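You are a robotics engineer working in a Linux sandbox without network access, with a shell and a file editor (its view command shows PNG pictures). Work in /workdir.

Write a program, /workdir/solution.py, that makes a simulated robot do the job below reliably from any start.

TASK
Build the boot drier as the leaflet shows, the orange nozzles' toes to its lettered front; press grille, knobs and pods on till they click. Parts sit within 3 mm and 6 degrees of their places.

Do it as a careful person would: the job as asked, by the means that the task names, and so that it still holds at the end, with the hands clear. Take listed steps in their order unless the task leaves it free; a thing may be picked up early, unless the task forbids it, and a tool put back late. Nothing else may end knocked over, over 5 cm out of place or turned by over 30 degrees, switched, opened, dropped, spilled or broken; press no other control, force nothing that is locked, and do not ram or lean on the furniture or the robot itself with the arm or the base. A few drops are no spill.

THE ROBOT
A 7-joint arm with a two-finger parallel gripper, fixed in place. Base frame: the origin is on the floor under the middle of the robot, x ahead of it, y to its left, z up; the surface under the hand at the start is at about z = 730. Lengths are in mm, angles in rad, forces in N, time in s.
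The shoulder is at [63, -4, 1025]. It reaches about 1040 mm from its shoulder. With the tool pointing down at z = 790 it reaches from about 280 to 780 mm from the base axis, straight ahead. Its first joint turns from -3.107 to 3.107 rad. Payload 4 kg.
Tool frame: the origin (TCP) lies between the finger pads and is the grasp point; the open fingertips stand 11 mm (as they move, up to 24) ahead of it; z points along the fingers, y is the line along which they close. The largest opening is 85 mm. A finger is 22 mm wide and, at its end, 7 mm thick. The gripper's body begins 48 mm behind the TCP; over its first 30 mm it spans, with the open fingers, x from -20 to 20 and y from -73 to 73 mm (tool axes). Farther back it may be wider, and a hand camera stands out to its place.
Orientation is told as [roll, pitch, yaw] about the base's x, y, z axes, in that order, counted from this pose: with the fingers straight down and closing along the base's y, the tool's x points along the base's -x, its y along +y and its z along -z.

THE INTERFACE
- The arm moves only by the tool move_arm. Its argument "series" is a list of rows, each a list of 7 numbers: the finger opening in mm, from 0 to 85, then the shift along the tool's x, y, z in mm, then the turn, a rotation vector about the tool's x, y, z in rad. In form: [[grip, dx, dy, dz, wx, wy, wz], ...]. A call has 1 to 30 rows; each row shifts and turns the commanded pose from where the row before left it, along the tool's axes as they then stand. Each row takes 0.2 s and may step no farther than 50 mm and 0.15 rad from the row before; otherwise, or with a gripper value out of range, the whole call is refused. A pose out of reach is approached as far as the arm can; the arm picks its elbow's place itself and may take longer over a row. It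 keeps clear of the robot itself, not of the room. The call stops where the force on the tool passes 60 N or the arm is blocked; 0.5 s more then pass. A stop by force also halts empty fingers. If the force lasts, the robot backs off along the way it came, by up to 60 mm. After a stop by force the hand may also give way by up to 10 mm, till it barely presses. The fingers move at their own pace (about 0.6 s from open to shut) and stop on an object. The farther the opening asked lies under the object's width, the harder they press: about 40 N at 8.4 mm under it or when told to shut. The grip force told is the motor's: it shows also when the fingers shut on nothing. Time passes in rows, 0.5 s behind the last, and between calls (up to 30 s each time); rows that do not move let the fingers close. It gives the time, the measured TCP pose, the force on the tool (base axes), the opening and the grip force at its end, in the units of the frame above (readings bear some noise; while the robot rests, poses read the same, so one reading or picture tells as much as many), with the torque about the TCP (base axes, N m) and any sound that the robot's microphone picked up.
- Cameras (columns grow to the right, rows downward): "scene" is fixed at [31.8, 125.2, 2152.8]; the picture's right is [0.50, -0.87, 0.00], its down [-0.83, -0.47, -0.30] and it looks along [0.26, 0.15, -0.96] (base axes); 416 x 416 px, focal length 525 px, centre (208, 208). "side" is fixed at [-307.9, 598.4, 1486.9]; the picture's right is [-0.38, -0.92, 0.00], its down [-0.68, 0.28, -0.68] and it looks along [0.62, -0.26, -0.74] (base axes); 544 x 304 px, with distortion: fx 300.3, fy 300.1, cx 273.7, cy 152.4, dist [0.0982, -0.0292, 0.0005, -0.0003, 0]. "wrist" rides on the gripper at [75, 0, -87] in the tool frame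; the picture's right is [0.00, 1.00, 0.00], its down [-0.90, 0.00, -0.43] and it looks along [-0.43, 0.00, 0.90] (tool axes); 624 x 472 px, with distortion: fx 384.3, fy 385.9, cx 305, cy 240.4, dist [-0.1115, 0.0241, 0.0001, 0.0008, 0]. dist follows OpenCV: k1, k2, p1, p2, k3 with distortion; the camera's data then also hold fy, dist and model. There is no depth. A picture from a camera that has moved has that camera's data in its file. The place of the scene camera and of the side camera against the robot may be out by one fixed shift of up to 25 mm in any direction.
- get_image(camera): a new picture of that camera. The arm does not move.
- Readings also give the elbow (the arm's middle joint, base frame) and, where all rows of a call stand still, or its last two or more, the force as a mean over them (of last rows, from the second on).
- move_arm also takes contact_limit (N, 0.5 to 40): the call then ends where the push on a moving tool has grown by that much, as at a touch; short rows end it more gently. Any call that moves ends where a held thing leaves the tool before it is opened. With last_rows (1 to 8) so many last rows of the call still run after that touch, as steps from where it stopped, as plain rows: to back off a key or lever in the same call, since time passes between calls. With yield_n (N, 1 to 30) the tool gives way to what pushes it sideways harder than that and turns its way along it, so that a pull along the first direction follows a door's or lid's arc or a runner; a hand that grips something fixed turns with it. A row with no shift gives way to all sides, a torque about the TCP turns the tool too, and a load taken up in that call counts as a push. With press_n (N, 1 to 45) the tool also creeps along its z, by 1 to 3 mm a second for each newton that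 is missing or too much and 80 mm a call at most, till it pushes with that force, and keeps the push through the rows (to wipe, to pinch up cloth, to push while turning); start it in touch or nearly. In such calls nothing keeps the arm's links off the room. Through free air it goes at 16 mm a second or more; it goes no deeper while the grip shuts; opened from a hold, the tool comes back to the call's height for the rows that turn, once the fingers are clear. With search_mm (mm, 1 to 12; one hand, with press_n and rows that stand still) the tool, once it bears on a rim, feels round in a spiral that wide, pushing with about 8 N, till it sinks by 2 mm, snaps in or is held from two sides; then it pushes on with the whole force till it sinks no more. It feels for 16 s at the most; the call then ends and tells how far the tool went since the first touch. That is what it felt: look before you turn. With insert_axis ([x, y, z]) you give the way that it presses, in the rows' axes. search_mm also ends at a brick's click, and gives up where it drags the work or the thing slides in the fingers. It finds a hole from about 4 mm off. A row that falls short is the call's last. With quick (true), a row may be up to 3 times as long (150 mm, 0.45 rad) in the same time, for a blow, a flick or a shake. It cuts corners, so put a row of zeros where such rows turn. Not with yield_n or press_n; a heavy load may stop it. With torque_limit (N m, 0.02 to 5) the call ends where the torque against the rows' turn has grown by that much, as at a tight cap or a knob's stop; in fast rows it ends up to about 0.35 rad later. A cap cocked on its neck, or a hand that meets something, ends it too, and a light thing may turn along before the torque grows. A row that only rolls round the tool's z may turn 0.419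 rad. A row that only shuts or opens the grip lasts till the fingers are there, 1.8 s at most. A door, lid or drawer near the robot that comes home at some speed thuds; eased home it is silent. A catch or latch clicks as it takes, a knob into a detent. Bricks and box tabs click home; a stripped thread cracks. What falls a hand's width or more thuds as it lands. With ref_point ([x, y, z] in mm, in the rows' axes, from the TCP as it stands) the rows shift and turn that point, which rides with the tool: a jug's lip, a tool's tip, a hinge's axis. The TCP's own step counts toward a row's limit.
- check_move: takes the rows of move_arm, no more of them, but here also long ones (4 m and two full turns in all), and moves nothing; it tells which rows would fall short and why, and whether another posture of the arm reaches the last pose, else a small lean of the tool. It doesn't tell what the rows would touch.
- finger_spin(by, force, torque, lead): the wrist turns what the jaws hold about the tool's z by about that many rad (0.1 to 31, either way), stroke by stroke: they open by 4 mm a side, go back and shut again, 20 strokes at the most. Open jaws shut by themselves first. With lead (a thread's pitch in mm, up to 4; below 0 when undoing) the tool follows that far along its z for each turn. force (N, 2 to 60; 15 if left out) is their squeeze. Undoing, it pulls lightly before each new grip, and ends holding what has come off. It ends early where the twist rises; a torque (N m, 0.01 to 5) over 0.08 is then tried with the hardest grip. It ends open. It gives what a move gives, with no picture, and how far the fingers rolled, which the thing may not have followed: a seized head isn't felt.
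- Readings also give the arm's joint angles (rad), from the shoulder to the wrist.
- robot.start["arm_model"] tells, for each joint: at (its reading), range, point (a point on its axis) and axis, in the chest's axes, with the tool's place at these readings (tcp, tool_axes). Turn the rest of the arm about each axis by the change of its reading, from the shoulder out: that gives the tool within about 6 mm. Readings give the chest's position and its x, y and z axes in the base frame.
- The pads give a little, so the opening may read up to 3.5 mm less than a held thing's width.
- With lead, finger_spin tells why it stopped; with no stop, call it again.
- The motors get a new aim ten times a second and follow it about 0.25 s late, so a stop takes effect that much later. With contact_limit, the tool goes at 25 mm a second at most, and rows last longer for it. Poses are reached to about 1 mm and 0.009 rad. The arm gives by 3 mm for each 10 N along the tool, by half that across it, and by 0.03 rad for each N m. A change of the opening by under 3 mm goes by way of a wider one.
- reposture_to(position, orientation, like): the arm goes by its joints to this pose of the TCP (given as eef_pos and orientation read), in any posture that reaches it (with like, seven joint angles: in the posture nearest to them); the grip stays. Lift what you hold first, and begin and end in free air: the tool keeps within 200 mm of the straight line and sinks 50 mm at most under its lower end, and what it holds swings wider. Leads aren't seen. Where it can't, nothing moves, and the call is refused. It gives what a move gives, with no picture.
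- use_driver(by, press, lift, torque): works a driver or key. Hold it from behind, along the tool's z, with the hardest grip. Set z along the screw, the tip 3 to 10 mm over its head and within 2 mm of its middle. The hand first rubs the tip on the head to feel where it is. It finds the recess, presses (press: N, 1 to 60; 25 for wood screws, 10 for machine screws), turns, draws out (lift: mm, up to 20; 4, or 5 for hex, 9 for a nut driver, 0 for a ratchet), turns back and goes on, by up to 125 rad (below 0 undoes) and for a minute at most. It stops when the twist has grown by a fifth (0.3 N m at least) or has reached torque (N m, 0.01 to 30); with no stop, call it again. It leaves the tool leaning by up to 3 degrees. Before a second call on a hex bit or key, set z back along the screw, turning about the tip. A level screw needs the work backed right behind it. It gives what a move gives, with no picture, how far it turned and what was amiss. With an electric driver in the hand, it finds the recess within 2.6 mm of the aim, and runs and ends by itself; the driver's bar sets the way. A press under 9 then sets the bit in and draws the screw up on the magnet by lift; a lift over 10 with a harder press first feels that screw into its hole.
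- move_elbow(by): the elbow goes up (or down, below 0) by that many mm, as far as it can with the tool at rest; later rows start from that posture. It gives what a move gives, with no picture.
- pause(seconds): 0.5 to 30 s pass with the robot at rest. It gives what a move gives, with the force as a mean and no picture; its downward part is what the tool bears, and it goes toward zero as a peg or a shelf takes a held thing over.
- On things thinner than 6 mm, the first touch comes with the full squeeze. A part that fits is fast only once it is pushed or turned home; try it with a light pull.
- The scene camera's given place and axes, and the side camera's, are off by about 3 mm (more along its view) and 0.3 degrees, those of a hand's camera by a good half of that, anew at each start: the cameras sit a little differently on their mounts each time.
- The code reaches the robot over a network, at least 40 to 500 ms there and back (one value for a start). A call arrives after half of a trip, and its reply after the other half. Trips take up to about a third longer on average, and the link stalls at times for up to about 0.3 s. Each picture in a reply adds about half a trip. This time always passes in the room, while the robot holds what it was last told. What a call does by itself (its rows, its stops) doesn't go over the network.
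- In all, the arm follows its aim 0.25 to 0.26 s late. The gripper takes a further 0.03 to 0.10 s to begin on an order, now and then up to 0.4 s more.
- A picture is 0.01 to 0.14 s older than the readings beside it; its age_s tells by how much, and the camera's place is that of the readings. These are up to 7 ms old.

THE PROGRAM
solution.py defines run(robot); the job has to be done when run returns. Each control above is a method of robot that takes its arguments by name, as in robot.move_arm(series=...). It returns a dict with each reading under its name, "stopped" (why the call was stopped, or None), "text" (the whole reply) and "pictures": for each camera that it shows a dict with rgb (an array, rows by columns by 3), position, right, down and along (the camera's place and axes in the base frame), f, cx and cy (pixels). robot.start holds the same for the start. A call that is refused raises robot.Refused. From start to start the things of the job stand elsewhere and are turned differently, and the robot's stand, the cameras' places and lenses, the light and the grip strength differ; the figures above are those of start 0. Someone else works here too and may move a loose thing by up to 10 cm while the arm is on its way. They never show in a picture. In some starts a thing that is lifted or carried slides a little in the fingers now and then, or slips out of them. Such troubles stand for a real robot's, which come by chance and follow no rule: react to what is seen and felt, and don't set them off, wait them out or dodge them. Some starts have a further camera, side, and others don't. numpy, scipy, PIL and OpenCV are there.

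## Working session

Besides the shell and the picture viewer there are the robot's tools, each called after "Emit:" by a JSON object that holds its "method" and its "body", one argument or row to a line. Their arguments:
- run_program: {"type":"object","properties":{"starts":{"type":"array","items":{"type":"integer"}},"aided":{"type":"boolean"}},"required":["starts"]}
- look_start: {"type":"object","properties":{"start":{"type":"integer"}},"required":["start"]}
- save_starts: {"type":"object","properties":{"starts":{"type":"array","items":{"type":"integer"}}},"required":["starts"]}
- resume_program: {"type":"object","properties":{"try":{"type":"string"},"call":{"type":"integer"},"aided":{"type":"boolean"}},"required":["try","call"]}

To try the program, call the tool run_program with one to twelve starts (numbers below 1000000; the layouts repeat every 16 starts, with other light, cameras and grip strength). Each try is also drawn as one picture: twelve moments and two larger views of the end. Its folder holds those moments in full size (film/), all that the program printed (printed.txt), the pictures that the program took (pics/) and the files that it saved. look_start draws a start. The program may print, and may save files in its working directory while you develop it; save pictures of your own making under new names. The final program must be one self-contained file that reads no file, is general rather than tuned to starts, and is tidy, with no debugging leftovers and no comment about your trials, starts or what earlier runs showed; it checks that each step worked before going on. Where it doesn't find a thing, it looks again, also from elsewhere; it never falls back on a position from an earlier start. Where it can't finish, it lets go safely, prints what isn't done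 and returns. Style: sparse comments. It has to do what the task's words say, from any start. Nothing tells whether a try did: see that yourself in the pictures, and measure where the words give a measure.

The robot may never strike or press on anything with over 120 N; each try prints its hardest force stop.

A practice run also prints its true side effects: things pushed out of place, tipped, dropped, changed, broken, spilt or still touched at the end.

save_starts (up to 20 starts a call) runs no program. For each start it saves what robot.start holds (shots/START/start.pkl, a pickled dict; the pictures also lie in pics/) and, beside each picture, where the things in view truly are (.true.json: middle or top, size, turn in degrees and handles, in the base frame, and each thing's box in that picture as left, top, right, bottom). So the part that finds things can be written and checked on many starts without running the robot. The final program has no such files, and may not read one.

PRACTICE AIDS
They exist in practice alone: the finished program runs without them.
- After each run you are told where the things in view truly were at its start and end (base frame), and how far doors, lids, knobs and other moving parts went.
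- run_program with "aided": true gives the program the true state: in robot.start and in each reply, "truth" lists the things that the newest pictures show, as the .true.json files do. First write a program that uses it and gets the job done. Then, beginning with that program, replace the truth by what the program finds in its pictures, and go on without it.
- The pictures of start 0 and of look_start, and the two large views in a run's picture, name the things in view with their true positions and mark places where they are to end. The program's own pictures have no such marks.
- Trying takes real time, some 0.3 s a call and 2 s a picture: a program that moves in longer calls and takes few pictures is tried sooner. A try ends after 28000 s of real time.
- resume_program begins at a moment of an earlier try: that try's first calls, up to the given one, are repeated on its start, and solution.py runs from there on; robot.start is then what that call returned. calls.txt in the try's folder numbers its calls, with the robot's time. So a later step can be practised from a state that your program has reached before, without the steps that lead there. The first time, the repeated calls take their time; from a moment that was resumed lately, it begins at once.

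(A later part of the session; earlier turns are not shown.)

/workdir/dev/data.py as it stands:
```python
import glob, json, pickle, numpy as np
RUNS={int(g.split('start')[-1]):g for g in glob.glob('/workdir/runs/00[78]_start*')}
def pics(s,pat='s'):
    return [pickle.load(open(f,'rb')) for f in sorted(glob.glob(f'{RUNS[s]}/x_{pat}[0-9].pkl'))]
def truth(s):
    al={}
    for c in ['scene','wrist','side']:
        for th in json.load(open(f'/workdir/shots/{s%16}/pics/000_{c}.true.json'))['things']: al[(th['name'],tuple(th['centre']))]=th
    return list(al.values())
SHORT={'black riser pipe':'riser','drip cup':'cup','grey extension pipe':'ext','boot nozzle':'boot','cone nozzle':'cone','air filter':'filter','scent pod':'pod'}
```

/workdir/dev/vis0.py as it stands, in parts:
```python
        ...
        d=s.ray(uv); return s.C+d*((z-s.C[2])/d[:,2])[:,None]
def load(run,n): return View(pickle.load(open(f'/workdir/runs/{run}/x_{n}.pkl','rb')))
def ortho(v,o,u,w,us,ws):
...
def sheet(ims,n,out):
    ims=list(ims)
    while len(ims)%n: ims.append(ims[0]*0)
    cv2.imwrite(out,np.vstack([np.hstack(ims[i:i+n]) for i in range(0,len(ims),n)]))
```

View /workdir/v/a.png

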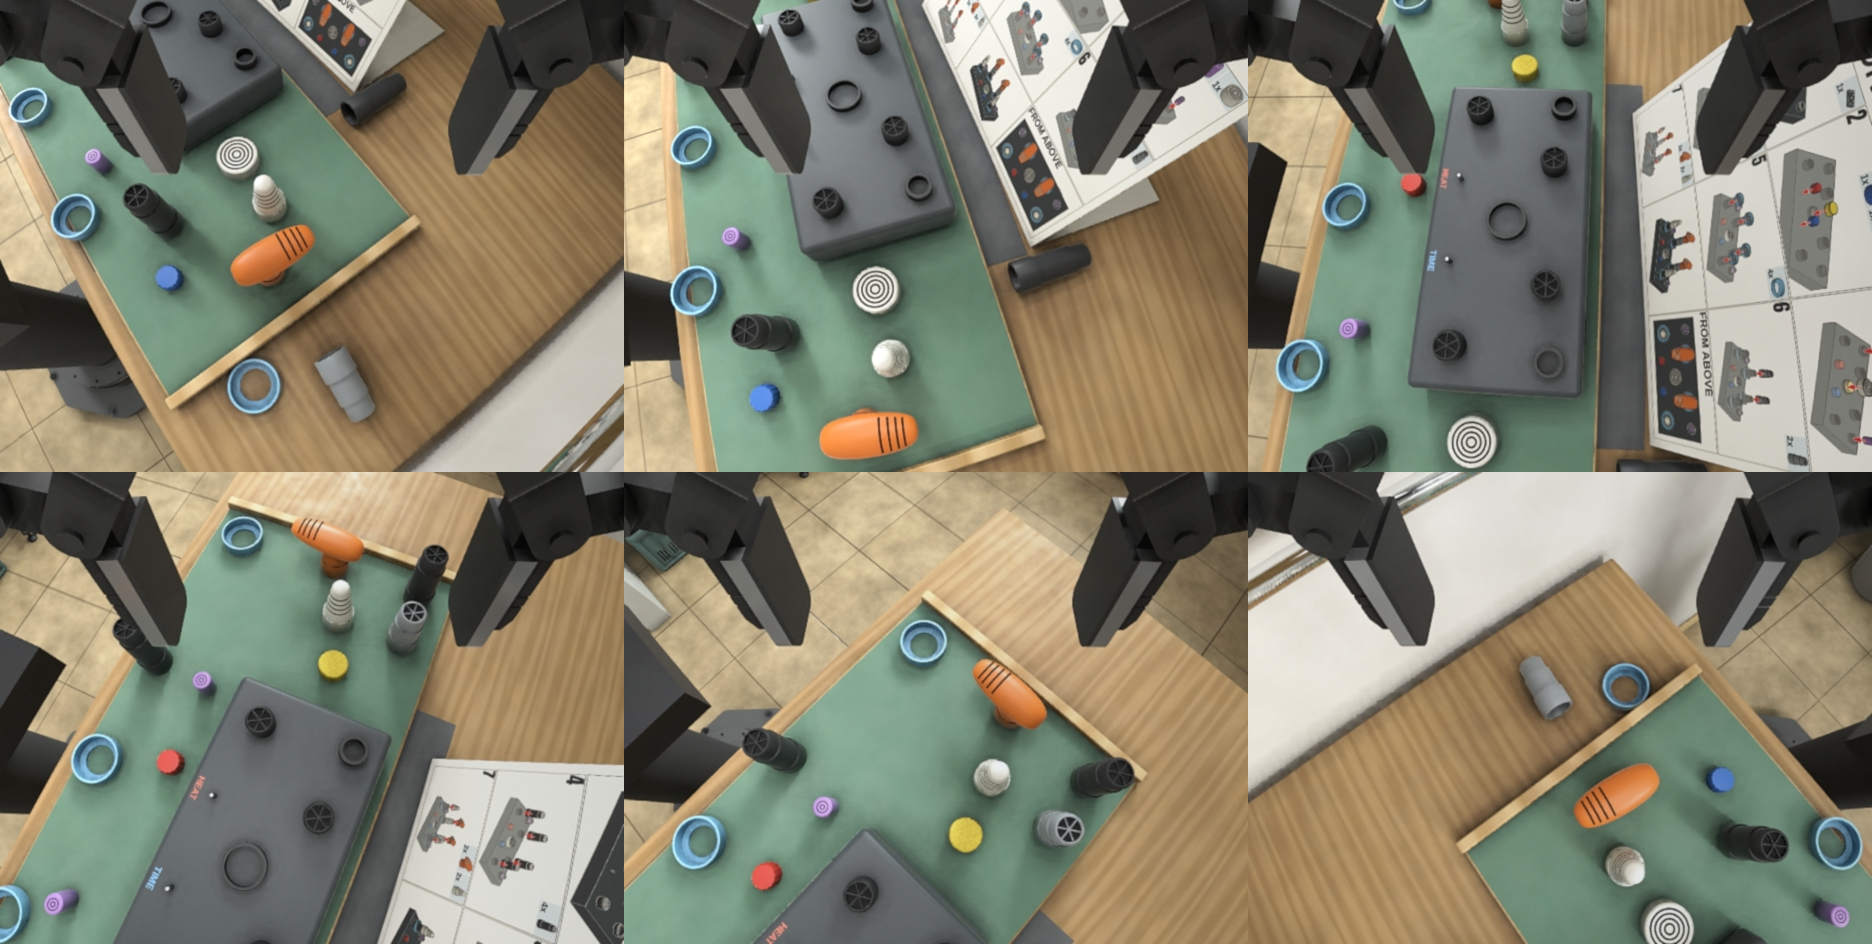

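```bash
cd /workdir/dev; cat > t6.py <<'E'
from vis0 import *
ims=[load('006_start0',n).rgb[::-1,::-1,::-1].copy() for n in ['blue_over','pod_over','riser_over','cup_over','cone_over','boot_over','grille_above','filter_done','cup_done']]
sheet(ims,3,'../v/a.png')
E
python t6.py; python - <<'E'
import pickle
d=pickle.load(open('/workdir/runs/006_start0/x_cup_over.pkl','rb'))
print({k:v for k,v in d.items() if k not in('rgb','truth')})
E
```

```text
{'position': array([ 359. ,  559.8, 1004.4]), 'right': array([ 0.715 ,  0.6992, -0.0027]), 'down': array([ 0.632 , -0.6447,  0.4301]), 'along': array([ 0.2989, -0.3092, -0.9028]), 'f': 384.3, 'cx': 305.0, 'cy': 240.4, 'fy': 385.9, 'dist': array([-1.115e-01,  2.410e-02,  1.000e-04,  8.000e-04,  0.000e+00]), 'model': 'radial', 'age_s': 0.107, 'tcp': array([411.2, 505.2, 918.3]), 'R': array([[-0.69957055,  0.71456353,  0.        ],
       [ 0.71456353,  0.69957055,  0.        ],
       [ 0.        ,  0.        , -1.        ]])}
```

View /workdir/v/a.png

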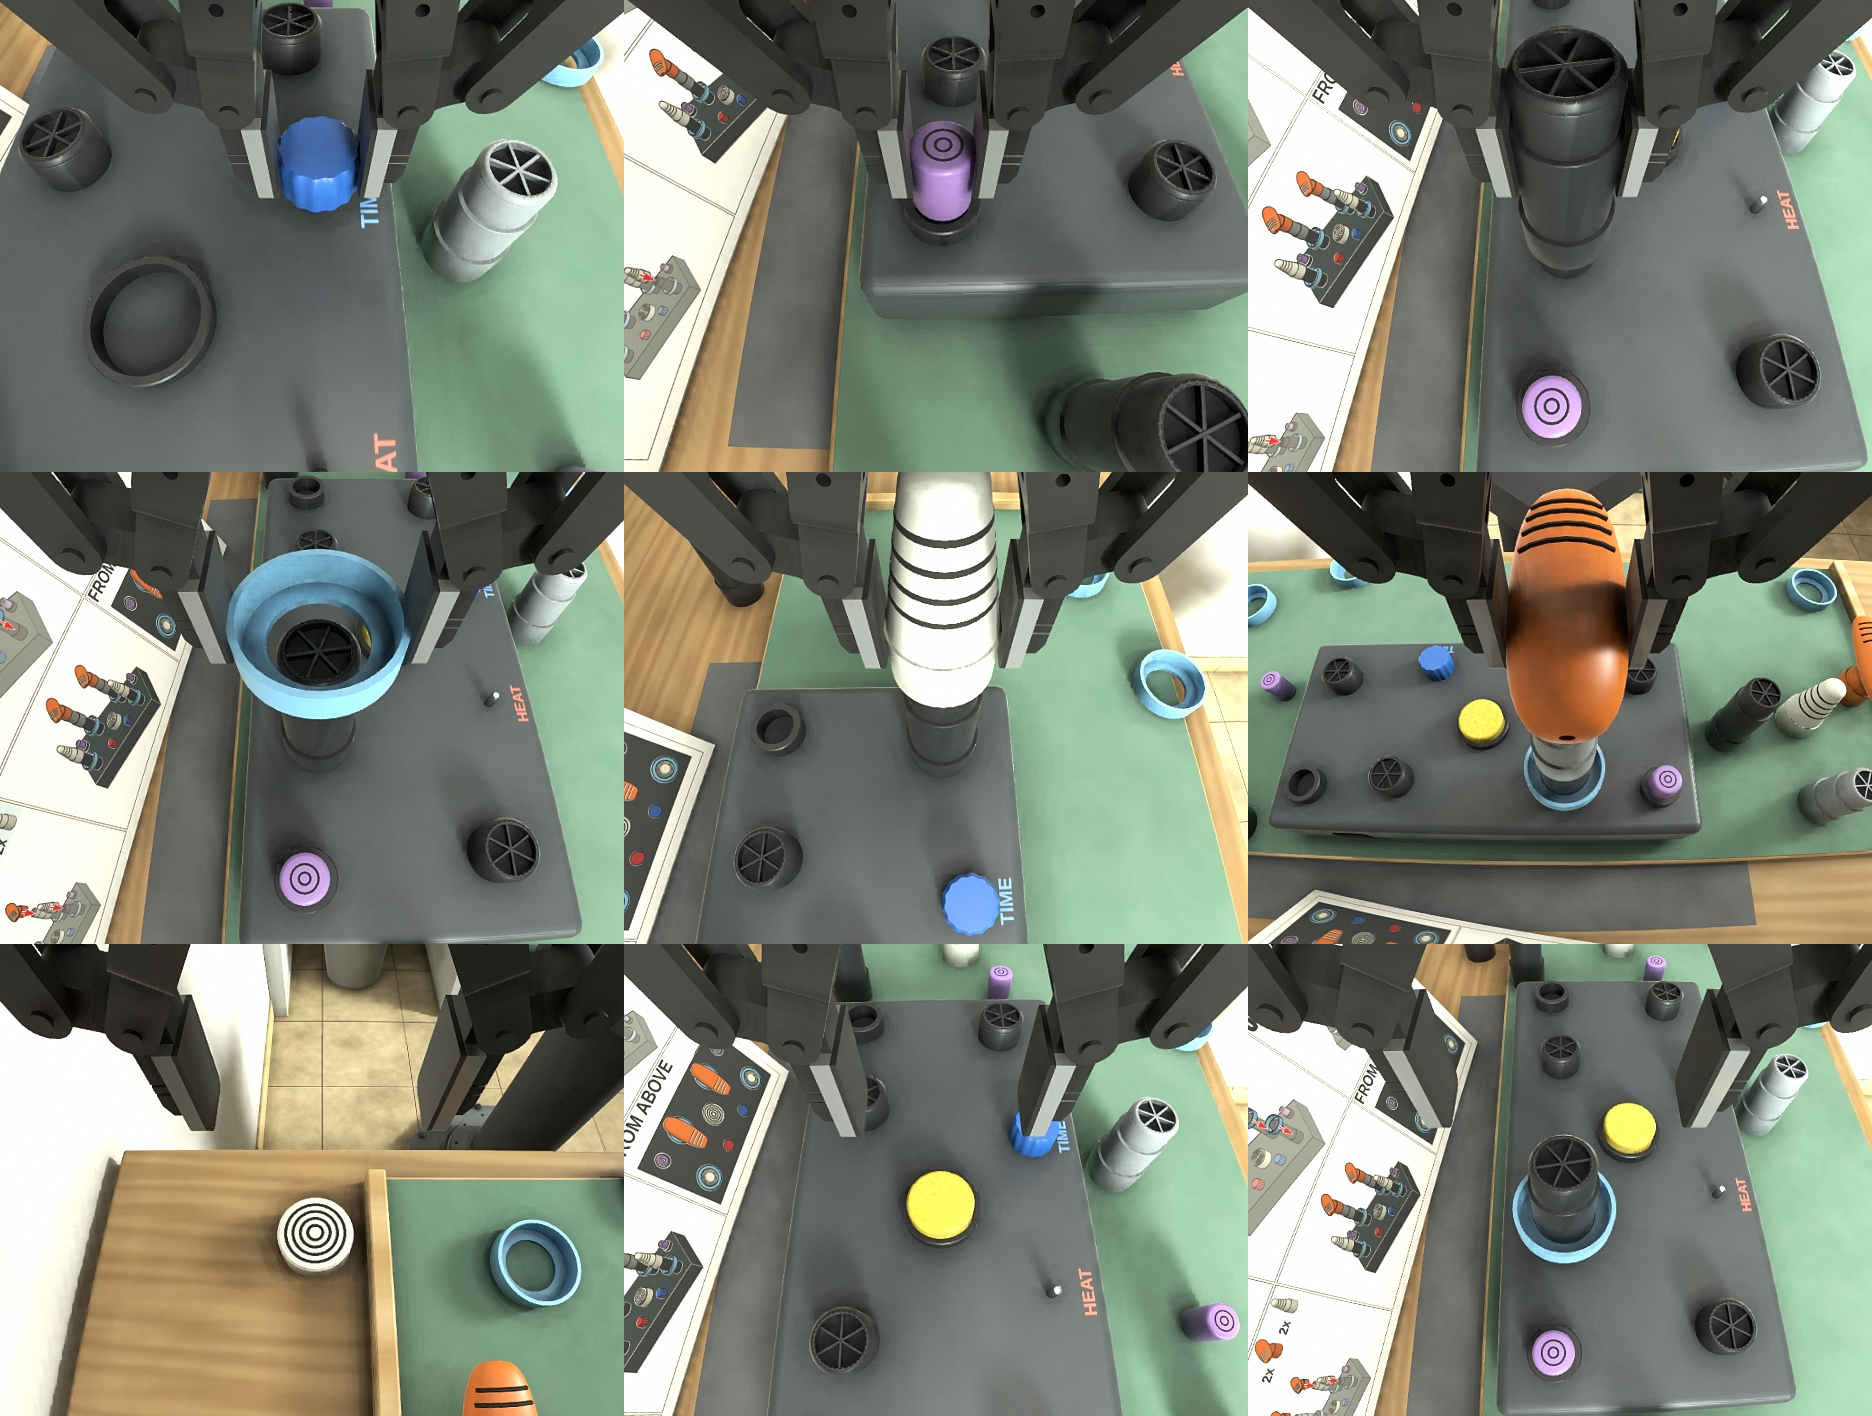

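```bash
mkdir -p /workdir/src; cd /workdir/src; cat > p1_shapes.py <<'E'
"""Builds the boot drier: surveys the table with the wrist camera, then picks, fits and checks each part."""
import itertools

import cv2
import numpy as np
from scipy import ndimage
from scipy.spatial.transform import Rotation

X, Y, Z = np.eye(3)
TAU = 2 * np.pi


def turn(vector):
    return Rotation.from_rotvec(vector).as_matrix()


def rotvec(R):
    return Rotation.from_matrix(R).as_rotvec()


def norm(v):
    return np.linalg.norm(v, axis=-1)


def angle(a, b):
    return np.arctan2(norm(np.cross(a, b)), (a * b).sum(-1))


def wrap(a):
    return (a + np.pi) % TAU - np.pi


def grid(*axes):
    return np.stack(np.meshgrid(*axes, indexing='ij'), -1).reshape(-1, len(axes)).astype(float)


# ---------------------------------------------------------------- shapes

CIRCLE = np.array([[np.cos(a), np.sin(a), 0] for a in np.arange(48) * TAU / 48])


def ring(r, z, at=(0, 0)):
    return CIRCLE * r + [at[0], at[1], z]


def lathe(*profile, at=(0, 0)):
    return np.vstack([ring(r, z, at) for r, z in profile])


def cylinder(r, z0, z1, at=(0, 0)):
    """A solid is (middle, half sizes, radius): a box whose upright edges are rounded."""
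    return np.array([at[0], at[1], (z0 + z1) / 2]), np.array([0, 0, (z1 - z0) / 2]), r


def box(x0, x1, y0, y1, z0, z1, r=0.0):
    low, high = np.array([x0, y0, z0], float), np.array([x1, y1, z1], float)
    return (low + high) / 2, (high - low) / 2 - [r, r, 0], r


class Shape:
    """Convex pieces give the silhouette, marks are (curve, side it shows to), solids serve for clearance."""

    def __init__(self, pieces, solids, marks=()):
        self.pieces, self.solids, self.marks = pieces, solids, list(marks)


class Kind(Shape):
    """A loose part with its foot at the origin; grips are (height on the axis, width, reach of the tips past it)."""

    def __init__(self, name, colour, pieces, solids, marks, grips, clicks=False, round_=True):
        super().__init__(pieces, solids, marks)
        self.name, self.colour, self.grips, self.clicks, self.round = name, colour, grips, clicks, round_
        self.height = max(p[:, 2].max() for p in pieces)
        self.radius = solids[0][2]


def pipe(name, colour, height, grip):
    neck = height - 20
    return Kind(name, colour,
                [lathe((19.5, 0), (19.5, 25)), lathe((17.3, 25), (17.3, neck)),
                 lathe((15.4, neck), (15.4, height - 1.5), (14, height))],
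                [cylinder(19.5, 0, 25), cylinder(17.3, 25, neck), cylinder(15.4, neck, height)],
                [(ring(12.2, height), 1), (ring(16, 0), -1)], [(grip, 34.6, 12)])


def knob(name, colour):
    return Kind(name, colour, [lathe((14, 0), (14, 17), (12.5, 19))], [cylinder(14, 0, 19)],
                [(ring(3.3, 0), -1)], [(12, 28, 8)], clicks=True)


def boot_head():
    sections = zip([-36, -33, -26.4, -15, 2.4, 21.6, 39, 50.4, 57, 60],
                   [4, 12, 16.2, 19.1, 20.3, 20, 18.3, 15, 10, 6],
                   [3, 8, 11.5, 13.5, 14, 12.5, 9.5, 7, 4.5, 2],
                   [53, 53, 53, 53, 53, 54, 55, 56, 57, 57])
    return np.vstack([np.c_[np.full(48, x), CIRCLE[:, 0] * w, z + CIRCLE[:, 1] * h] for x, w, h, z in sections])


BLUE_KNOB, RED_KNOB = knob('blue knob', 'blue'), knob('red knob', 'red')
FILTER = Kind('filter', 'yellow', [lathe((18.2, 0), (18.2, 18))], [cylinder(18.2, 0, 18)], [], [(15, 36, 4)])
POD = Kind('pod', 'purple', [lathe((11, 0), (11, 31), (10, 32))], [cylinder(11, 0, 32)],
           [], [(22, 22, 7)], clicks=True)
GRILLE = Kind('grille', 'white', [lathe((26, 0), (26, 21))], [cylinder(26, 0, 21)],
              [], [(13, 52, 8)], clicks=True)
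RISER = pipe('riser', 'black', 95, 60)
EXTENSION = pipe('extension', 'grey', 75, 42)
CUP = Kind('cup', 'sky', [lathe((29, 0), (29, 16))], [cylinder(29, 0, 16)], [], [(12, 58, 6)])
CONE = Kind('cone', 'white', [lathe((19.5, 0), (19.5, 25)), lathe((18.4, 25), (10, 76), (7.3, 79), (3, 82))],
            [cylinder(19.5, 0, 25), cylinder(18.4, 25, 45), cylinder(15, 45, 65), cylinder(12, 65, 82)],
            [], [(20, 39, 6)])
BOOT = Kind('boot', 'orange', [lathe((19.5, 0), (19.5, 25)), lathe((17.1, 25), (17.1, 48)), boot_head()],
            [cylinder(19.5, 0, 25), cylinder(17.1, 25, 45), box(-36, 60, -20, 20, 42, 66, 18)],
            [], [(53, 40, 13), (14, 39, 8)], round_=False)

# The base's frame: origin on its top in the middle of the filter ring, the lettered front toward -y.
FRONT, REAR = [(-135, -45), (135, -45)], [(-70, 48), (70, 48)]
SOCKETS, HEAT, TIME = [(-145, 55), (145, 55)], (-48, -58), (48, -58)
BASE_HEIGHT, TRAY_HEIGHT, TABLE_Z = 54.5, 12, 730
STUDS = ([(15.4, 20, at) for at in FRONT + REAR] + [(15, 12, at) for at in SOCKETS]
         + [(21.8, 9.5, (0, 0)), (3, 12.5, HEAT), (3, 12.5, TIME)])
BASE = Shape([lathe((r, 0), (r, h - 1), (r - 1, h), at=at) for r, h, at in STUDS[:7]],
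             [box(-175, 175, -85, 85, -BASE_HEIGHT, 0)] + [cylinder(r, 0, h, at) for r, h, at in STUDS],
             [(ring(12.7, 20, at), 1) for at in FRONT + REAR] + [(ring(11.3, 12, at), 1) for at in SOCKETS]
             + [(ring(19, 9.5), 1)])


class Body:
    """A shape at a pose."""

    def __init__(self, shape, p, R=np.eye(3)):
        self.shape, self.p, self.R = shape, np.array(p, float), np.array(R, float)
        self.score = 0.0

    def world(self, points):
        return np.asarray(points) @ self.R.T + self.p

    def local(self, points):
        return (points - self.p) @ self.R

    @property
    def middle(self):
        return self.world(Z * self.shape.height / 2)

    @property
    def lean(self):
        return angle(self.R[:, 2], Z)

    def distance(self, points):
        q, best = self.local(points), np.inf
        for middle, half, r in self.shape.solids:
            d = np.abs(q - middle) - half
            side = np.hypot(np.maximum(d[..., 0], 0), np.maximum(d[..., 1], 0)) - r
            side = side + np.minimum(np.maximum(d[..., 0], d[..., 1]), 0)
            outside = np.hypot(np.maximum(side, 0), np.maximum(d[..., 2], 0))
            best = np.minimum(best, outside + np.minimum(np.maximum(side, d[..., 2]), 0))
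        return best


def distance(bodies, points):
    best = np.full(points.shape[:-1], 1e3)
    for body in bodies:
        best = np.minimum(best, body.distance(points))
    return best


# ---------------------------------------------------------------- the hand

DOWN = np.diag([-1.0, 1.0, -1.0])
CAMERA = np.array([75.0, 0, -87])
SIGHT = np.array([-0.43, 0, 0.903])


def tip_ahead(opening):
    return 24.6 - 57.15 + np.sqrt(57.15 ** 2 - (opening / 2 - 5) ** 2)


def finger_pieces(opening):
    """Corners of the convex pieces of both fingers, in the tool's frame."""
    y, z = opening / 2, tip_ahead(opening)
    sections = [[(11, y, z), (11, y + 7, z), (11, y + 13, z - 18), (11, y + 15, z - 38), (11, y, z - 38)],
                [(14, y + 4, z - 34), (14, y + 16, z - 34), (14, y + 31, z - 48), (14, y + 31, z - 58),
                 (14, y + 4, z - 50)],
                [(20, y + 31, z - 46), (20, y + 19, z - 46), (20, 8, -72), (20, 8, -90), (20, 66, -90)]]
    return [np.array([[sx * a, sy * b, c] for a, b, c in section for sx in (-1, 1)])
            for section in sections for sy in (-1, 1)]

E
cat > p2_vision.py <<'E'

# ---------------------------------------------------------------- pictures

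# Hues as (log R/G, log B/G) against the tray's felt; neutral things differ by their log brightness against it.
HUES = dict(felt=[(0, 0)], neutral=[(0.21, 0.12)], wood=[(0.42, -0.19), (0.32, -0.08), (0.52, -0.28)],
            purple=[(0.41, 0.45)], yellow=[(0.3, -0.62), (0.28, -0.42)], orange=[(0.72, -0.4), (0.95, -0.5)],
            sky=[(-0.08, 0.3), (-0.25, 0.36)], red=[(0.8, 0.05), (1.2, 0.05)], blue=[(-0.25, 0.62), (-0.5, 0.75)])
SHADES = dict(black=(-9, -0.6), dark=(-1.0, -0.1), grey=(-0.8, 0.55), white=(-0.1, 9))


def felt_mask(rgb):
    log = np.log(cv2.GaussianBlur(np.asarray(rgb, np.float32), (0, 0), 1) + 8)
    return (log[..., 1] - log[..., 0] > 0.12) & (log[..., 1] - log[..., 2] > 0.04) & (log[..., 1] > 3.75)


class Eye:
    """What is learned about a camera: its mounting error (mm, mrad) and how the felt looks to it."""

    def __init__(self):
        self.error, self.felt = np.zeros(6), None


class View:
    def __init__(self, picture, eye, hand=None):
        self.rgb = np.asarray(picture['rgb'], np.float32)
        self.given = np.array(picture['position'], float)
        u, _, vt = np.linalg.svd(np.array([picture['right'], picture['down'], picture['along']], float))
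        self.given_axes = u @ vt
        self.focal = np.array([picture['f'], picture.get('fy', picture['f'])], float)
        self.centre = np.array([picture['cx'], picture['cy']], float)
        self.lens = np.array(picture.get('dist', np.zeros(5)), float)
        self.smooth = cv2.GaussianBlur(self.rgb, (0, 0), 0.7)
        self.eye, self.cache, self.used = eye, {}, None
        self.open = np.zeros(self.rgb.shape[:2], np.uint8)
        self.open[4:-4, 4:-4] = 1
        if hand is not None:
            p, R, opening = hand
            for piece in finger_pieces(opening):
                corners = np.clip(self.project(piece @ R.T + p), -3000, 3000).astype(np.int32)
                cv2.fillConvexPoly(self.open, cv2.convexHull(corners), 0)
            self.open = cv2.erode(self.open, np.ones((7, 7), np.uint8))

    def pose(self):
        error = self.eye.error
        if self.used is not error:
            self.used = error
            self.posed = self.given + error[:3] @ self.given_axes, turn(-error[3:] / 1000) @ self.given_axes
        return self.posed

    def project(self, points):
        position, axes = self.pose()
        q = (points - position) @ axes.T
        depth = np.maximum(q[..., 2], 5)
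        x, y = q[..., 0] / depth, q[..., 1] / depth
        r2 = np.minimum(x * x + y * y, 2)
        k1, k2, p1, p2, k3 = self.lens
        gain = 1 + r2 * (k1 + r2 * (k2 + r2 * k3)) + 2 * p1 * y + 2 * p2 * x
        return np.stack([x * gain + p2 * r2, y * gain + p1 * r2], -1) * self.focal + self.centre

    def on_plane(self, uv, z):
        K = np.array([[self.focal[0], 0, self.centre[0]], [0, self.focal[1], self.centre[1]], [0, 0, 1]])
        xy = cv2.undistortPoints(np.array(uv, float).reshape(-1, 1, 2), K, self.lens).reshape(-1, 2)
        position, axes = self.pose()
        rays = np.c_[xy, np.ones(len(xy))] @ axes
        return position + rays * ((z - position[2]) / np.minimum(rays[:, 2], -1e-3))[:, None]

    @staticmethod
    def sample(image, uv):
        flat = np.asarray(uv, np.float32).reshape(-1, 2)
        rows = np.resize(flat, (len(flat) // 512 + 1, 512, 2))
        values = cv2.remap(image, rows, None, cv2.INTER_LINEAR)
        return values.reshape(-1, *image.shape[2:])[:len(flat)].reshape(uv.shape[:-1] + image.shape[2:])

    def shows(self, uv):
        return self.sample(self.open, uv) > 0

    def tones(self):
        if 'tones' not in self.cache:
            log = np.log(self.smooth + 8) - self.eye.felt.astype(np.float32)
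            self.cache['tones'] = np.dstack([log[..., 0] - log[..., 1], log[..., 2] - log[..., 1], log.mean(2)])
        return self.cache['tones']

    def colour(self, name):
        """How well each pixel fits a named colour, from 0 to 1."""
        if name not in self.cache:
            a, b, light = cv2.split(self.tones())
            if name in SHADES:
                low, high = SHADES[name]
                fit = self.colour('neutral') * np.clip(np.minimum(light - low, high - light) / 0.3 + 0.5, 0, 1)
            else:
                gap = {key: np.sqrt(np.min([(a - x) ** 2 + (b - y) ** 2 for x, y in hues], 0))
                       for key, hues in HUES.items()}
                own = gap.pop(name)
                fit = np.clip((np.min(list(gap.values()), 0) - own) / 0.12 + 0.5, 0, 1)
            self.cache[name] = fit
        return self.cache[name]

    def edges(self, uv, normals, reach):
        """Offset along each normal to the strongest edge nearby, and that edge's strength."""
        steps = np.arange(-reach - 1, reach + 1.01, 0.25)
        lines = uv[:, None] + steps[:, None] * normals[:, None]
        across = normals[:, None, ::-1] * [1, -1]
        profile = sum(self.sample(self.smooth, lines + k * across) for k in (-1, 0, 1)) / 3
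        slope, steps = norm(profile[:, 8:] - profile[:, :-8]), steps[4:-4]
        best = (slope * np.exp(-0.8 * (steps / reach) ** 2)).argmax(1)
        peak = slope[np.arange(len(best)), best]
        weight = np.maximum(slope - 0.7 * peak[:, None], 0) * (np.abs(steps - steps[best][:, None]) < 1.5)
        return (weight * steps).sum(1) / (weight.sum(1) + 1e-9), peak / (profile.mean((1, 2)) + 30)


def trace(points, uv, step):
    """Evenly spaced samples on a closed convex curve in the picture: places in space, pixels, outward normals."""
    edge = np.roll(uv, -1, 0) - uv
    length = norm(edge) + 1e-9
    run = np.r_[0, np.cumsum(length)]
    at = np.linspace(0, run[-1], int(np.clip(run[-1] / step, 12, 400)), endpoint=False)
    i = np.searchsorted(run, at, 'right') - 1
    t = ((at - run[i]) / length[i])[:, None]
    normals = edge[i, ::-1] * [1, -1] / length[i, None]
    pixels = uv[i] + edge[i] * t
    normals *= np.sign(((pixels - uv.mean(0)) * normals).sum())
    return points[i] * (1 - t) + points[(i + 1) % len(uv)] * t, pixels, normals


def outline(view, body, hiding=(), step=3.0, marks=True):
    """Visible edge points of a body with their normals in the picture, and the share of them that shows."""
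    camera, hulls, found = view.pose()[0], [], []
    for piece in body.shape.pieces:
        points = body.world(piece)
        uv = view.project(points)
        order = cv2.convexHull(uv.astype(np.float32), returnPoints=False)[:, 0]
        hulls.append(trace(points[order], uv[order], step))
    for hull in hulls:
        points, uv, normals = hull
        keep = np.ones(len(uv), bool)
        for other in hulls:
            if other is not hull:
                keep &= (uv @ other[2].T - (other[1] * other[2]).sum(1)).max(1) > 0.3
        found.append((points[keep], normals[keep]))
    for curve, side in body.shape.marks if marks else ():
        points = body.world(curve)
        if angle(camera - points[0], side * body.R[:, 2]) < 1.15:
            found.append(trace(points, view.project(points), step)[::2])
    points, normals = (np.vstack(v) for v in zip(*found))
    keep = view.shows(view.project(points))
    if len(hiding) and keep.any():
        rays = camera - points
        sight = points[:, None] + rays[:, None] / norm(rays)[:, None, None] * np.geomspace(3, 170, 22)[:, None]
        keep &= distance(hiding, sight).min(1) > -0.5
    return points[keep], normals[keep], keep.mean()


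def edge_terms(view, body, hiding, reach):
    """Edge points, their offsets in pixels from the edges seen, the offsets' gradients in space, and weights."""
    points, normals, _ = outline(view, body, hiding)
    uv = view.project(points)
    offset, strength = view.edges(uv, normals, reach)
    slope = np.stack([((view.project(points + 0.01 * e) - uv) * normals).sum(1) / 0.01 for e in (X, Y, Z)], 1)
    return points, offset, slope, np.clip(strength / 0.15, 0, 1) ** 2


def solve(J, offset, weight, reach, spread, drift):
    """One robust least-squares step under a Gaussian prior, from which the estimate has drifted so far."""
    prior, step = np.diag(1 / np.asarray(spread, float) ** 2), np.zeros(J.shape[1])
    for scale in (0.7, 0.45, 0.3, 0.3):
        w = weight / (1 + ((offset - J @ step) / (scale * reach)) ** 2) ** 2 / 3
        step = np.linalg.solve(J.T @ (J * w[:, None]) + prior, J.T @ (w * offset) - prior @ drift)
    return step


def refine(body, views, spread, hiding=(), reaches=(6, 4, 3, 2, 2), axes=np.eye(3), pivot=None, eye_spread=None):
    """Fits a body to the pictures' edges; spread is its freedom (mm, rad) along and about the axes."""
    fitted = Body(body.shape, body.p, body.R)
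    pivot = np.zeros(3) if pivot is None else body.local(pivot)
    eye, drift = views[0].eye, np.zeros(6)
    for reach in reaches:
        rows, centre = [], fitted.world(pivot)
        for view in views:
            points, offset, slope, weight = edge_terms(view, fitted, hiding, reach)
            J = np.c_[slope @ axes, np.cross(points - centre, slope) @ axes]
            if eye_spread is not None:
                camera, M = view.pose()
                J = np.c_[J, -slope @ M.T, -np.cross(points - camera, slope) @ M.T / 1000]
            rows.append((J, offset, weight))
        J, offset, weight = (np.concatenate(v) for v in zip(*rows))
        if eye_spread is None:
            step = solve(J, offset, weight, reach, spread, drift)
        else:
            step = solve(J, offset, weight, reach, np.r_[spread, eye_spread], np.r_[drift, eye.error])
            eye.error = eye.error + step[6:]
        drift = drift + step[:6]
        fitted.R = turn(axes @ step[3:6]) @ fitted.R
        fitted.p = centre + axes @ step[:3] - fitted.R @ pivot
    return fitted


def match(body, views, hiding=(), shifts=np.zeros((1, 3)), colour=None, margin=2.0):
    """For each shift of a body, how well its outline encloses its colour (0 to 1); also how much of it is seen."""
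    total, seen = np.zeros(len(shifts)), 0.0
    for view in views:
        points, normals, share = outline(view, body, hiding, 5.0, marks=False)
        if share < 0.3:
            continue
        own = view.colour(colour or body.shape.colour)
        uv = view.project(points + shifts[:, None])
        inner, outer = uv - margin * normals, uv + margin * normals
        contrast = norm((view.sample(view.tones(), inner) - view.sample(view.tones(), outer)) * [1.5, 1.5, 1])
        filled = np.maximum(view.sample(own, inner), view.sample(own, inner - margin * normals))
        total += share * (filled * np.clip(contrast / 0.3, 0, 1) * view.shows(uv)).mean(1)
        seen += share
    return total / max(seen, 1e-6), seen


def plan_view(views, name, cells, z):
    """A colour as the views agree on it at height z over a grid of cells; also how many views show each cell."""
    points = np.dstack([cells, np.broadcast_to(z, cells.shape[:2])])
    total, count = np.zeros(cells.shape[:2], np.float32), np.zeros(cells.shape[:2], np.float32)
    for view in views:
        uv = view.project(points)
        shown = view.shows(uv)
        total += shown * view.sample(view.colour(name), uv)
        count += shown
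    return total / np.maximum(count, 1), count


def cells_about(centre, half, step):
    axis = np.arange(-half, half + 0.01, step)
    return grid(axis, axis).reshape(len(axis), len(axis), 2) + centre[:2]

E
cd ../dev; cat > h.py <<'E'
import glob, pickle, time, sys, json
src=''.join(open(f).read() for f in sorted(glob.glob('/workdir/src/p[0-9]*.py')))
open('/workdir/dev/sol.py','w').write(src)
sys.path.insert(0,'/workdir/dev')
from sol import *
from data import *
np.set_printoptions(precision=2,suppress=True,linewidth=170)
def mkviews(ds,eye=None,op=85):
    eye=eye or Eye(); V=[View(d,eye,(d['tcp'],d['R'],op)) for d in ds]
    if eye.felt is None: eye.felt=np.median(np.vstack([np.log(v.smooth+8)[felt_mask(v.rgb)&(v.open>0)][::20] for v in V]),0)
    return V
def ld(run,n): return pickle.load(open(f'/workdir/runs/{run}/x_{n}.pkl','rb'))
def drawb(v,bodies,size=400,pad=12,hiding=(),full=False,col=(255,0,255)):
    ps=[v.project(outline(v,b,hiding,2.5)[0]) for b in bodies]; p=np.vstack(ps)
    im=np.clip(v.rgb[...,::-1],0,255).astype(np.uint8).copy()
    if full:
        for q in p: cv2.circle(im,tuple(np.round(q).astype(int)),0,col,-1)
        im[(v.open==0)&(cv2.dilate(v.open,np.ones((3,3)))>0)]=(0,255,255)
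        return im[::-1,::-1].copy()
    if len(p)==0: return np.zeros((size,size,3),np.uint8)
    c=(p.max(0)+p.min(0))/2; h=(p.max(0)-p.min(0)).max()/2+pad; k=size/2/h
    im=cv2.warpAffine(im,np.array([[-k,0,size/2+k*c[0]],[0,-k,size/2+k*c[1]]]),(size,size),flags=cv2.INTER_CUBIC)
    for q in size/2-(p-c)*k: cv2.circle(im,tuple(np.round(q).astype(int)),1 if size>300 else 0,col,-1)
    return im
def sheet(ims,n,out='/workdir/v/a.png'):
    ims=list(ims)
    while len(ims)%n: ims.append(ims[0]*0)
    cv2.imwrite(out,np.vstack([np.hstack(ims[i:i+n]) for i in range(0,len(ims),n)]))
def label(im,t): cv2.putText(im,t,(2,12),0,0.42,(0,0,0),3); cv2.putText(im,t,(2,12),0,0.42,(255,255,255),1); return im
E
cat > t7.py <<'E'
from h import *
ims=[]
for s in range(16,32):
    V=mkviews(pics(s)); cells=cells_about(np.array([400,0]),800,4)
    f,c=plan_view(V,'felt',cells,742); w,_=plan_view(V,'white',cells,742); d,_=plan_view(V,'dark',cells,796); k,_=plan_view(V,'black',cells,806)
    im=np.dstack([np.maximum(w,d*.6),np.maximum(f,w),np.maximum(k,w)])*255; im[c==0]=60
    ims.append(label(im[::-1,::-1].astype(np.uint8).copy(),str(s)))
sheet(ims,4)
E
time python t7.py
```

```text
real	0m10.182s
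user	0m9.965s
sys	0m0.790s
```

View /workdir/v/a.png

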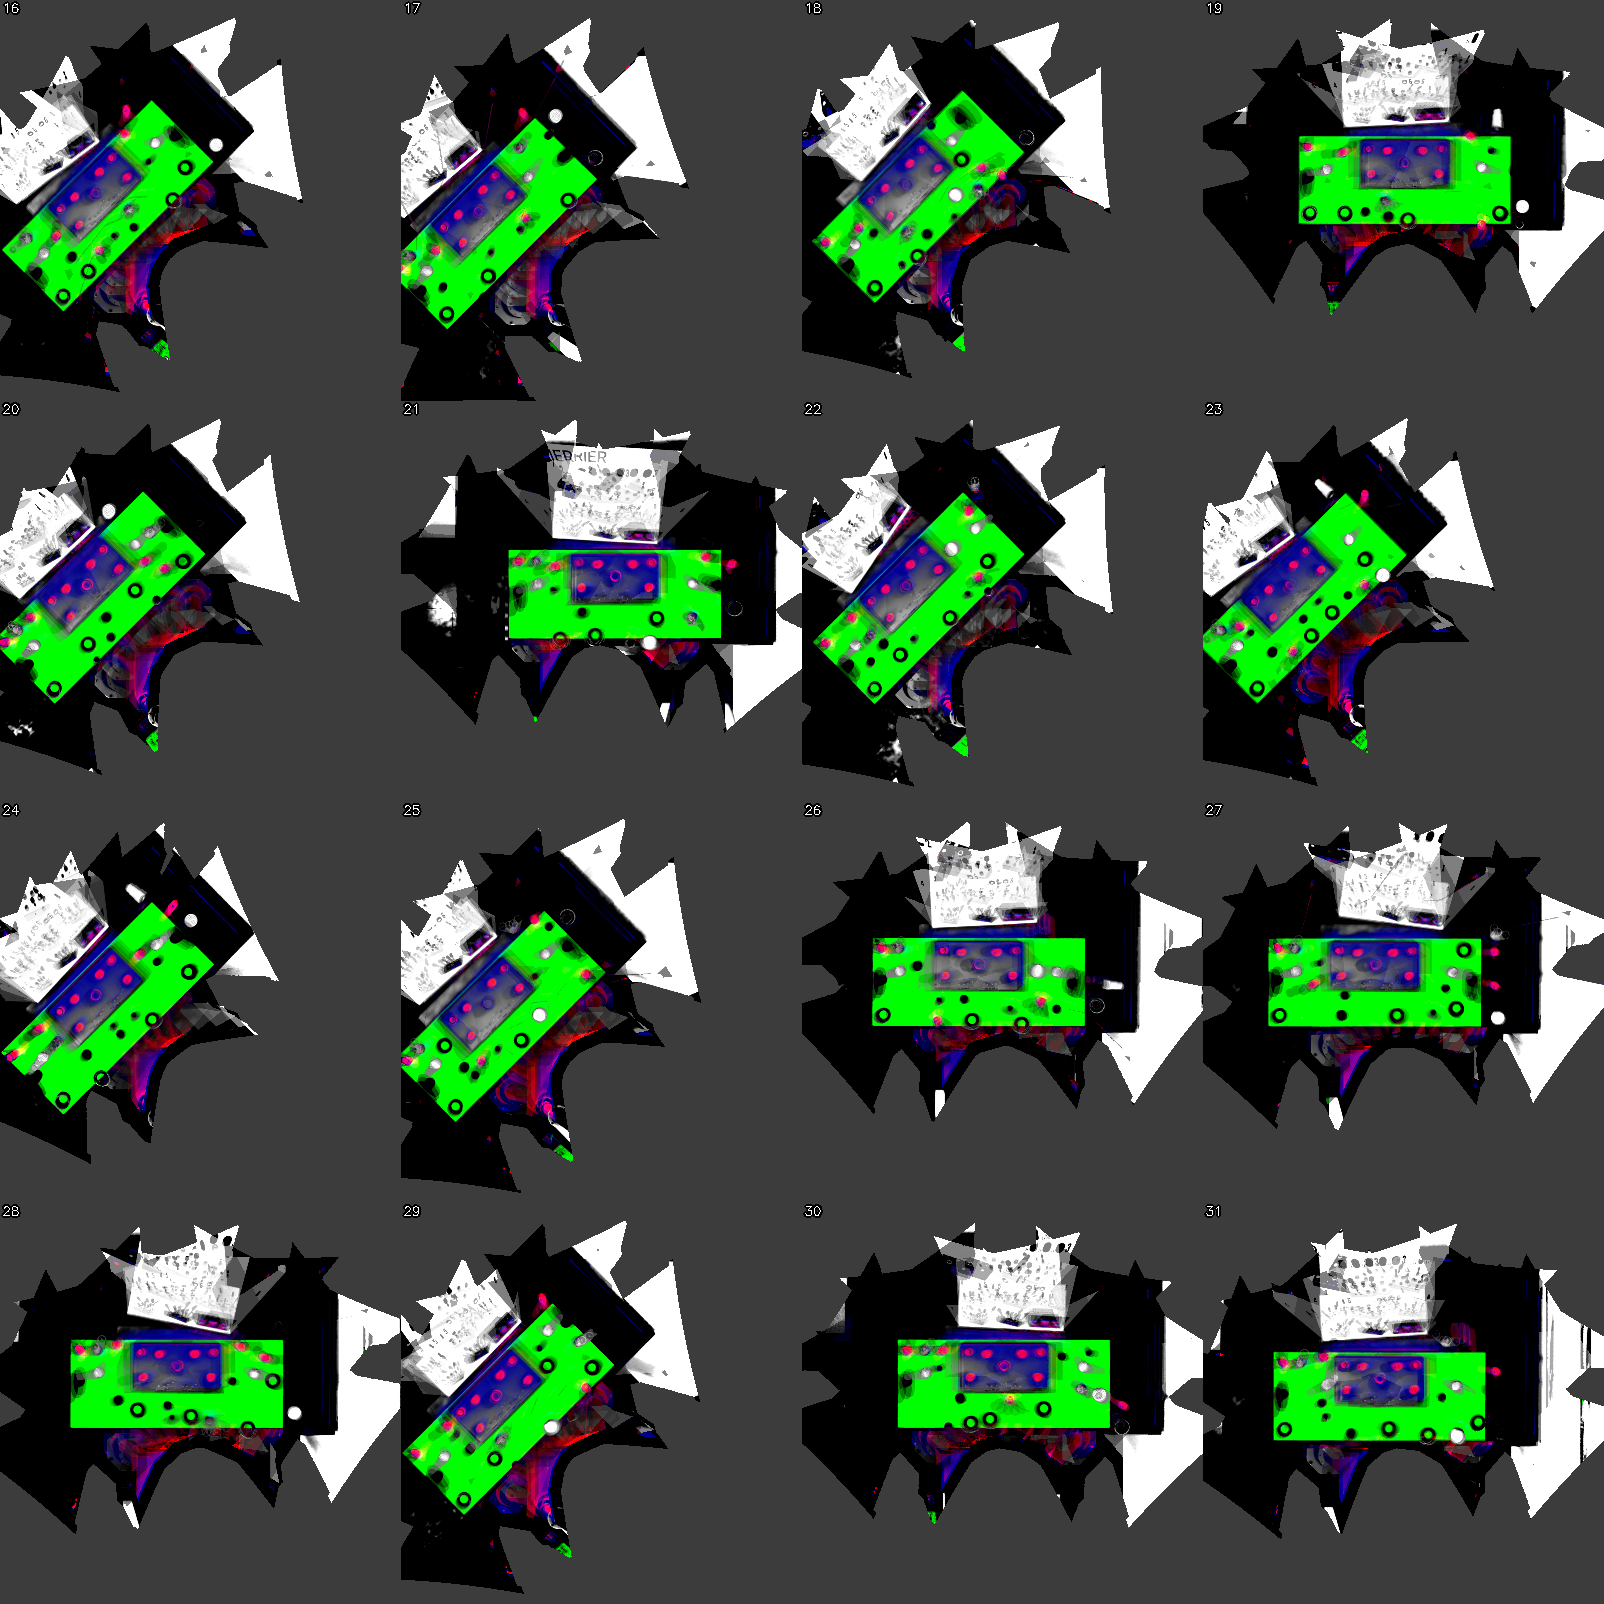

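```bash
cd /workdir/src; cat > p3_find.py <<'E'

# ---------------------------------------------------------------- finding things

def upright(yaw):
    return turn(Z * yaw)


def find_tray(views):
    cells = cells_about(np.array([300.0, 0]), 900, 3)
    felt, count = plan_view(views, 'felt', cells, TABLE_Z + TRAY_HEIGHT)
    mask = ndimage.binary_opening((felt > 0.5) & (count > 1))
    labels, n = ndimage.label(ndimage.binary_dilation(mask, iterations=8))
    if n == 0:
        return None
    spots = cells[mask & (labels == np.bincount(labels[mask]).argmax())]
    centre, size, degrees = cv2.minAreaRect(spots.astype(np.float32))
    R = upright(np.radians(degrees + 90 * (size[1] > size[0])))
    R = R if R[:2, 1] @ centre > 0 else R @ upright(np.pi)
    a, b = max(size) / 2 + 1, min(size) / 2 + 1
    solids = [box(-a, a, -b - 2, b + 2, -30, 0), box(a, a + 13, -b - 2, b + 2, -30, 14),
              box(-a - 13, -a, -b - 2, b + 2, -30, 14)]
    return Body(Shape([], solids), [*centre, TABLE_Z + TRAY_HEIGHT], R)


def find_base(views, tray):
    """Looks for the pattern of the base's black studs."""
    step, top = 3, tray.p[2] + BASE_HEIGHT
    cells = cells_about(tray.p, 480, step)
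    black = plan_view(views, 'black', cells, top + 9)[0]
    studs = cv2.GaussianBlur(black, (0, 0), 8 / step) - cv2.GaussianBlur(black, (0, 0), 25 / step)
    best = (0.08, None)
    for yaw in np.arange(0, TAU, 0.035):
        offsets = np.round(np.array(FRONT + REAR + SOCKETS) @ upright(yaw)[:2, :2].T / step).astype(int)
        votes = sum(np.roll(np.minimum(studs, 0.25), -o, (0, 1)) for o in offsets) / len(offsets)
        if votes.max() > best[0]:
            best = votes.max(), Body(BASE, [*cells.reshape(-1, 2)[votes.argmax()], top], upright(yaw))
    return best[1] and refine(best[1], views, [9, 9, 9, 0.003, 0.003, 0.1])

E
cd ../dev; cat > t7.py <<'E'
from h import *
out={}
for s in range(16,32):
    V=mkviews(pics(s)); t0=time.time(); tr=find_tray(V); b=find_base(V,tr); t1=time.time()
    VV=V+(mkviews(pics(s,'b'),V[0].eye) if s>=20 else [])
    b2=refine(b,VV,[9,9,9,.003,.003,.1],reaches=(3,2,2,1.5),eye_spread=[2,2,2,3,3,3])
    print(s,'tray',tr.p,tr.shape.solids[0][1][:2]*2,'yaw %.1f'%np.degrees(rotvec(tr.R)[2]),'base',b2.p,np.degrees(rotvec(b2.R)),'in tray',tr.local(b2.p)[:2],'r %.0f'%norm(b2.p[:2]-[60,0]),'eye',V[0].eye.error,'%.1f %.1f'%(t1-t0,time.time()-t1))
    out[s]=(tr.p,tr.R,b2.p,b2.R,V[0].eye.error)
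pickle.dump(out,open('bases.pkl','wb'))
E
time python t7.py
```

```text
16 tray [378.75 371.25 742.  ] [848.41 353.9 ] yaw -45.0 base [428.47 420.93 792.06] [ -0.     0.01 -44.98] in tray [ 0.03 70.28] r 559 eye [ 1.24 -0.6  -0.13  0.89  1.51 -0.  ] 0.8 0.1
17 tray [308.25 441.75 742.  ] [848.41 353.9 ] yaw -45.0 base [351.54 495.29 800.97] [  0.01   0.03 -46.22] in tray [-7.25 68.47] r 575 eye [ 0.2  -0.42 -0.12 -0.25  0.16 -0.82] 0.8 0.1
18 tray [415.5 336.  742. ] [848.41 360.26] yaw -45.0 base [464.52 385.33 795.12] [ -0.01  -0.05 -45.03] in tray [-0.22 69.55] r 559 eye [-1.61  0.97  0.42 -0.38 -1.74  2.26] 0.8 0.1
19 tray [481.5  -6.  742. ] [848. 357.] yaw -90.0 base [551.22  -5.73 793.73] [  0.03   0.05 -89.99] in tray [-0.27 69.72] r 491 eye [-0.52  0.92  0.36 -1.31  2.06 -1.07] 0.7 0.1
20 tray [414.75 405.75 742.  ] [850.53 356.02] yaw -45.0 base [464.01 456.01 795.88] [ -0.03  -0.11 -45.44] in tray [-0.71 70.37] r 609 eye [-0.22  1.42  0.38  1.04  1.92 -1.84] 0.8 0.2
21 tray [429.  -52.5 742. ] [851. 360.] yaw -90.0 base [500.12 -53.85 798.19] [  0.01  -0.03 -89.96] in tray [ 1.35 71.12] r 443 eye [-0.5   1.48  0.49  2.21 -0.73 -2.06] 0.8 0.2
22 tray [413.25 335.25 742.  ] [850.53 356.02] yaw -45.0 base [463.15 384.23 795.21] [  0.02   0.04 -45.03] in tray [ 0.65 69.92] r 557 eye [-0.16  0.45  0.21 -0.31 -0.04 -1.53] 0.7 0.2
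23 tray [412.5 408.  742. ] [844.16 356.02] yaw -45.0 base [462.46 457.09 794.15] [ -0.02  -0.11 -45.06] in tray [ 0.61 70.04] r 609 eye [ 0.6   0.66 -1.95 -2.45  0.84 -1.46] 0.7 0.2
24 tray [375.75 371.25 742.  ] [852.65 358.14] yaw -45.0 base [426.97 420.02 797.78] [  0.05   0.06 -44.99] in tray [ 1.73 70.7 ] r 558 eye [-0.12  0.6   0.34  0.9   2.52  0.43] 0.7 0.2
25 tray [344.25 405.75 742.  ] [848.41 353.9 ] yaw -45.0 base [393.93 455.36 792.99] [ -0.02  -0.04 -45.02] in tray [ 0.05 70.21] r 565 eye [-0.88  1.05 -0.63  2.05  4.76 -1.32] 0.7 0.2
26 tray [481.5  94.5 742. ] [851. 357.] yaw -90.0 base [551.43  94.28 796.82] [  0.05   0.04 -90.06] in tray [ 0.22 69.93] r 500 eye [-0.11  1.56 -0.12  2.06  0.45 -4.23] 0.7 0.2
27 tray [480.  115.5 742. ] [851. 354.] yaw -90.0 base [551.07 112.14 796.52] [  0.13   0.14 -90.56] in tray [ 3.36 71.07] r 504 eye [ 0.7  -0.12 -0.02  0.68 -0.18 -2.48] 0.7 0.2
28 tray [478.5  94.5 742. ] [851. 357.] yaw -90.0 base [548.75  94.46 794.86] [  0.     0.03 -89.99] in tray [ 0.04 70.25] r 498 eye [ 0.18  1.34  2.18  3.92  2.89 -1.46] 0.7 0.2
29 tray [378. 372. 742.] [850.53 353.9 ] yaw -45.0 base [427.93 421.82 792.35] [ -0.05  -0.12 -45.43] in tray [ 0.08 70.54] r 560 eye [-1.13  0.19  0.41  3.18  3.66 -1.8 ] 0.7 0.2
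30 tray [478.5  -6.  742. ] [848. 357.] yaw -90.0 base [549.28  -5.77 797.13] [ -0.04  -0.   -89.97] in tray [-0.23 70.78] r 489 eye [ 0.44  0.52 -0.36 -0.49  0.86 -2.25] 0.8 0.2
31 tray [427.5  96.  742. ] [848. 357.] yaw -90.0 base [499.02  93.2  796.05] [  0.14   0.06 -90.17] in tray [ 2.8  71.52] r 449 eye [ 0.16  0.62  0.92  1.92 -2.22 -0.9 ] 0.7 0.2
real	0m16.476s
user	0m16.241s
sys	0m0.544s
```

```bash
cd /workdir/dev; cat > t8.py <<'E'
from h import *
B=pickle.load(open('bases.pkl','rb'))
s=21
V=mkviews(pics(s)); V[0].eye.error=B[s][4]; base=Body(BASE,B[s][2],B[s][3])
ims=[drawb(V[i],[base],full=True) for i in (1,2,3,6,7,8)]
sheet(ims,3)
E
python t8.py
```

```text
(no output)
```

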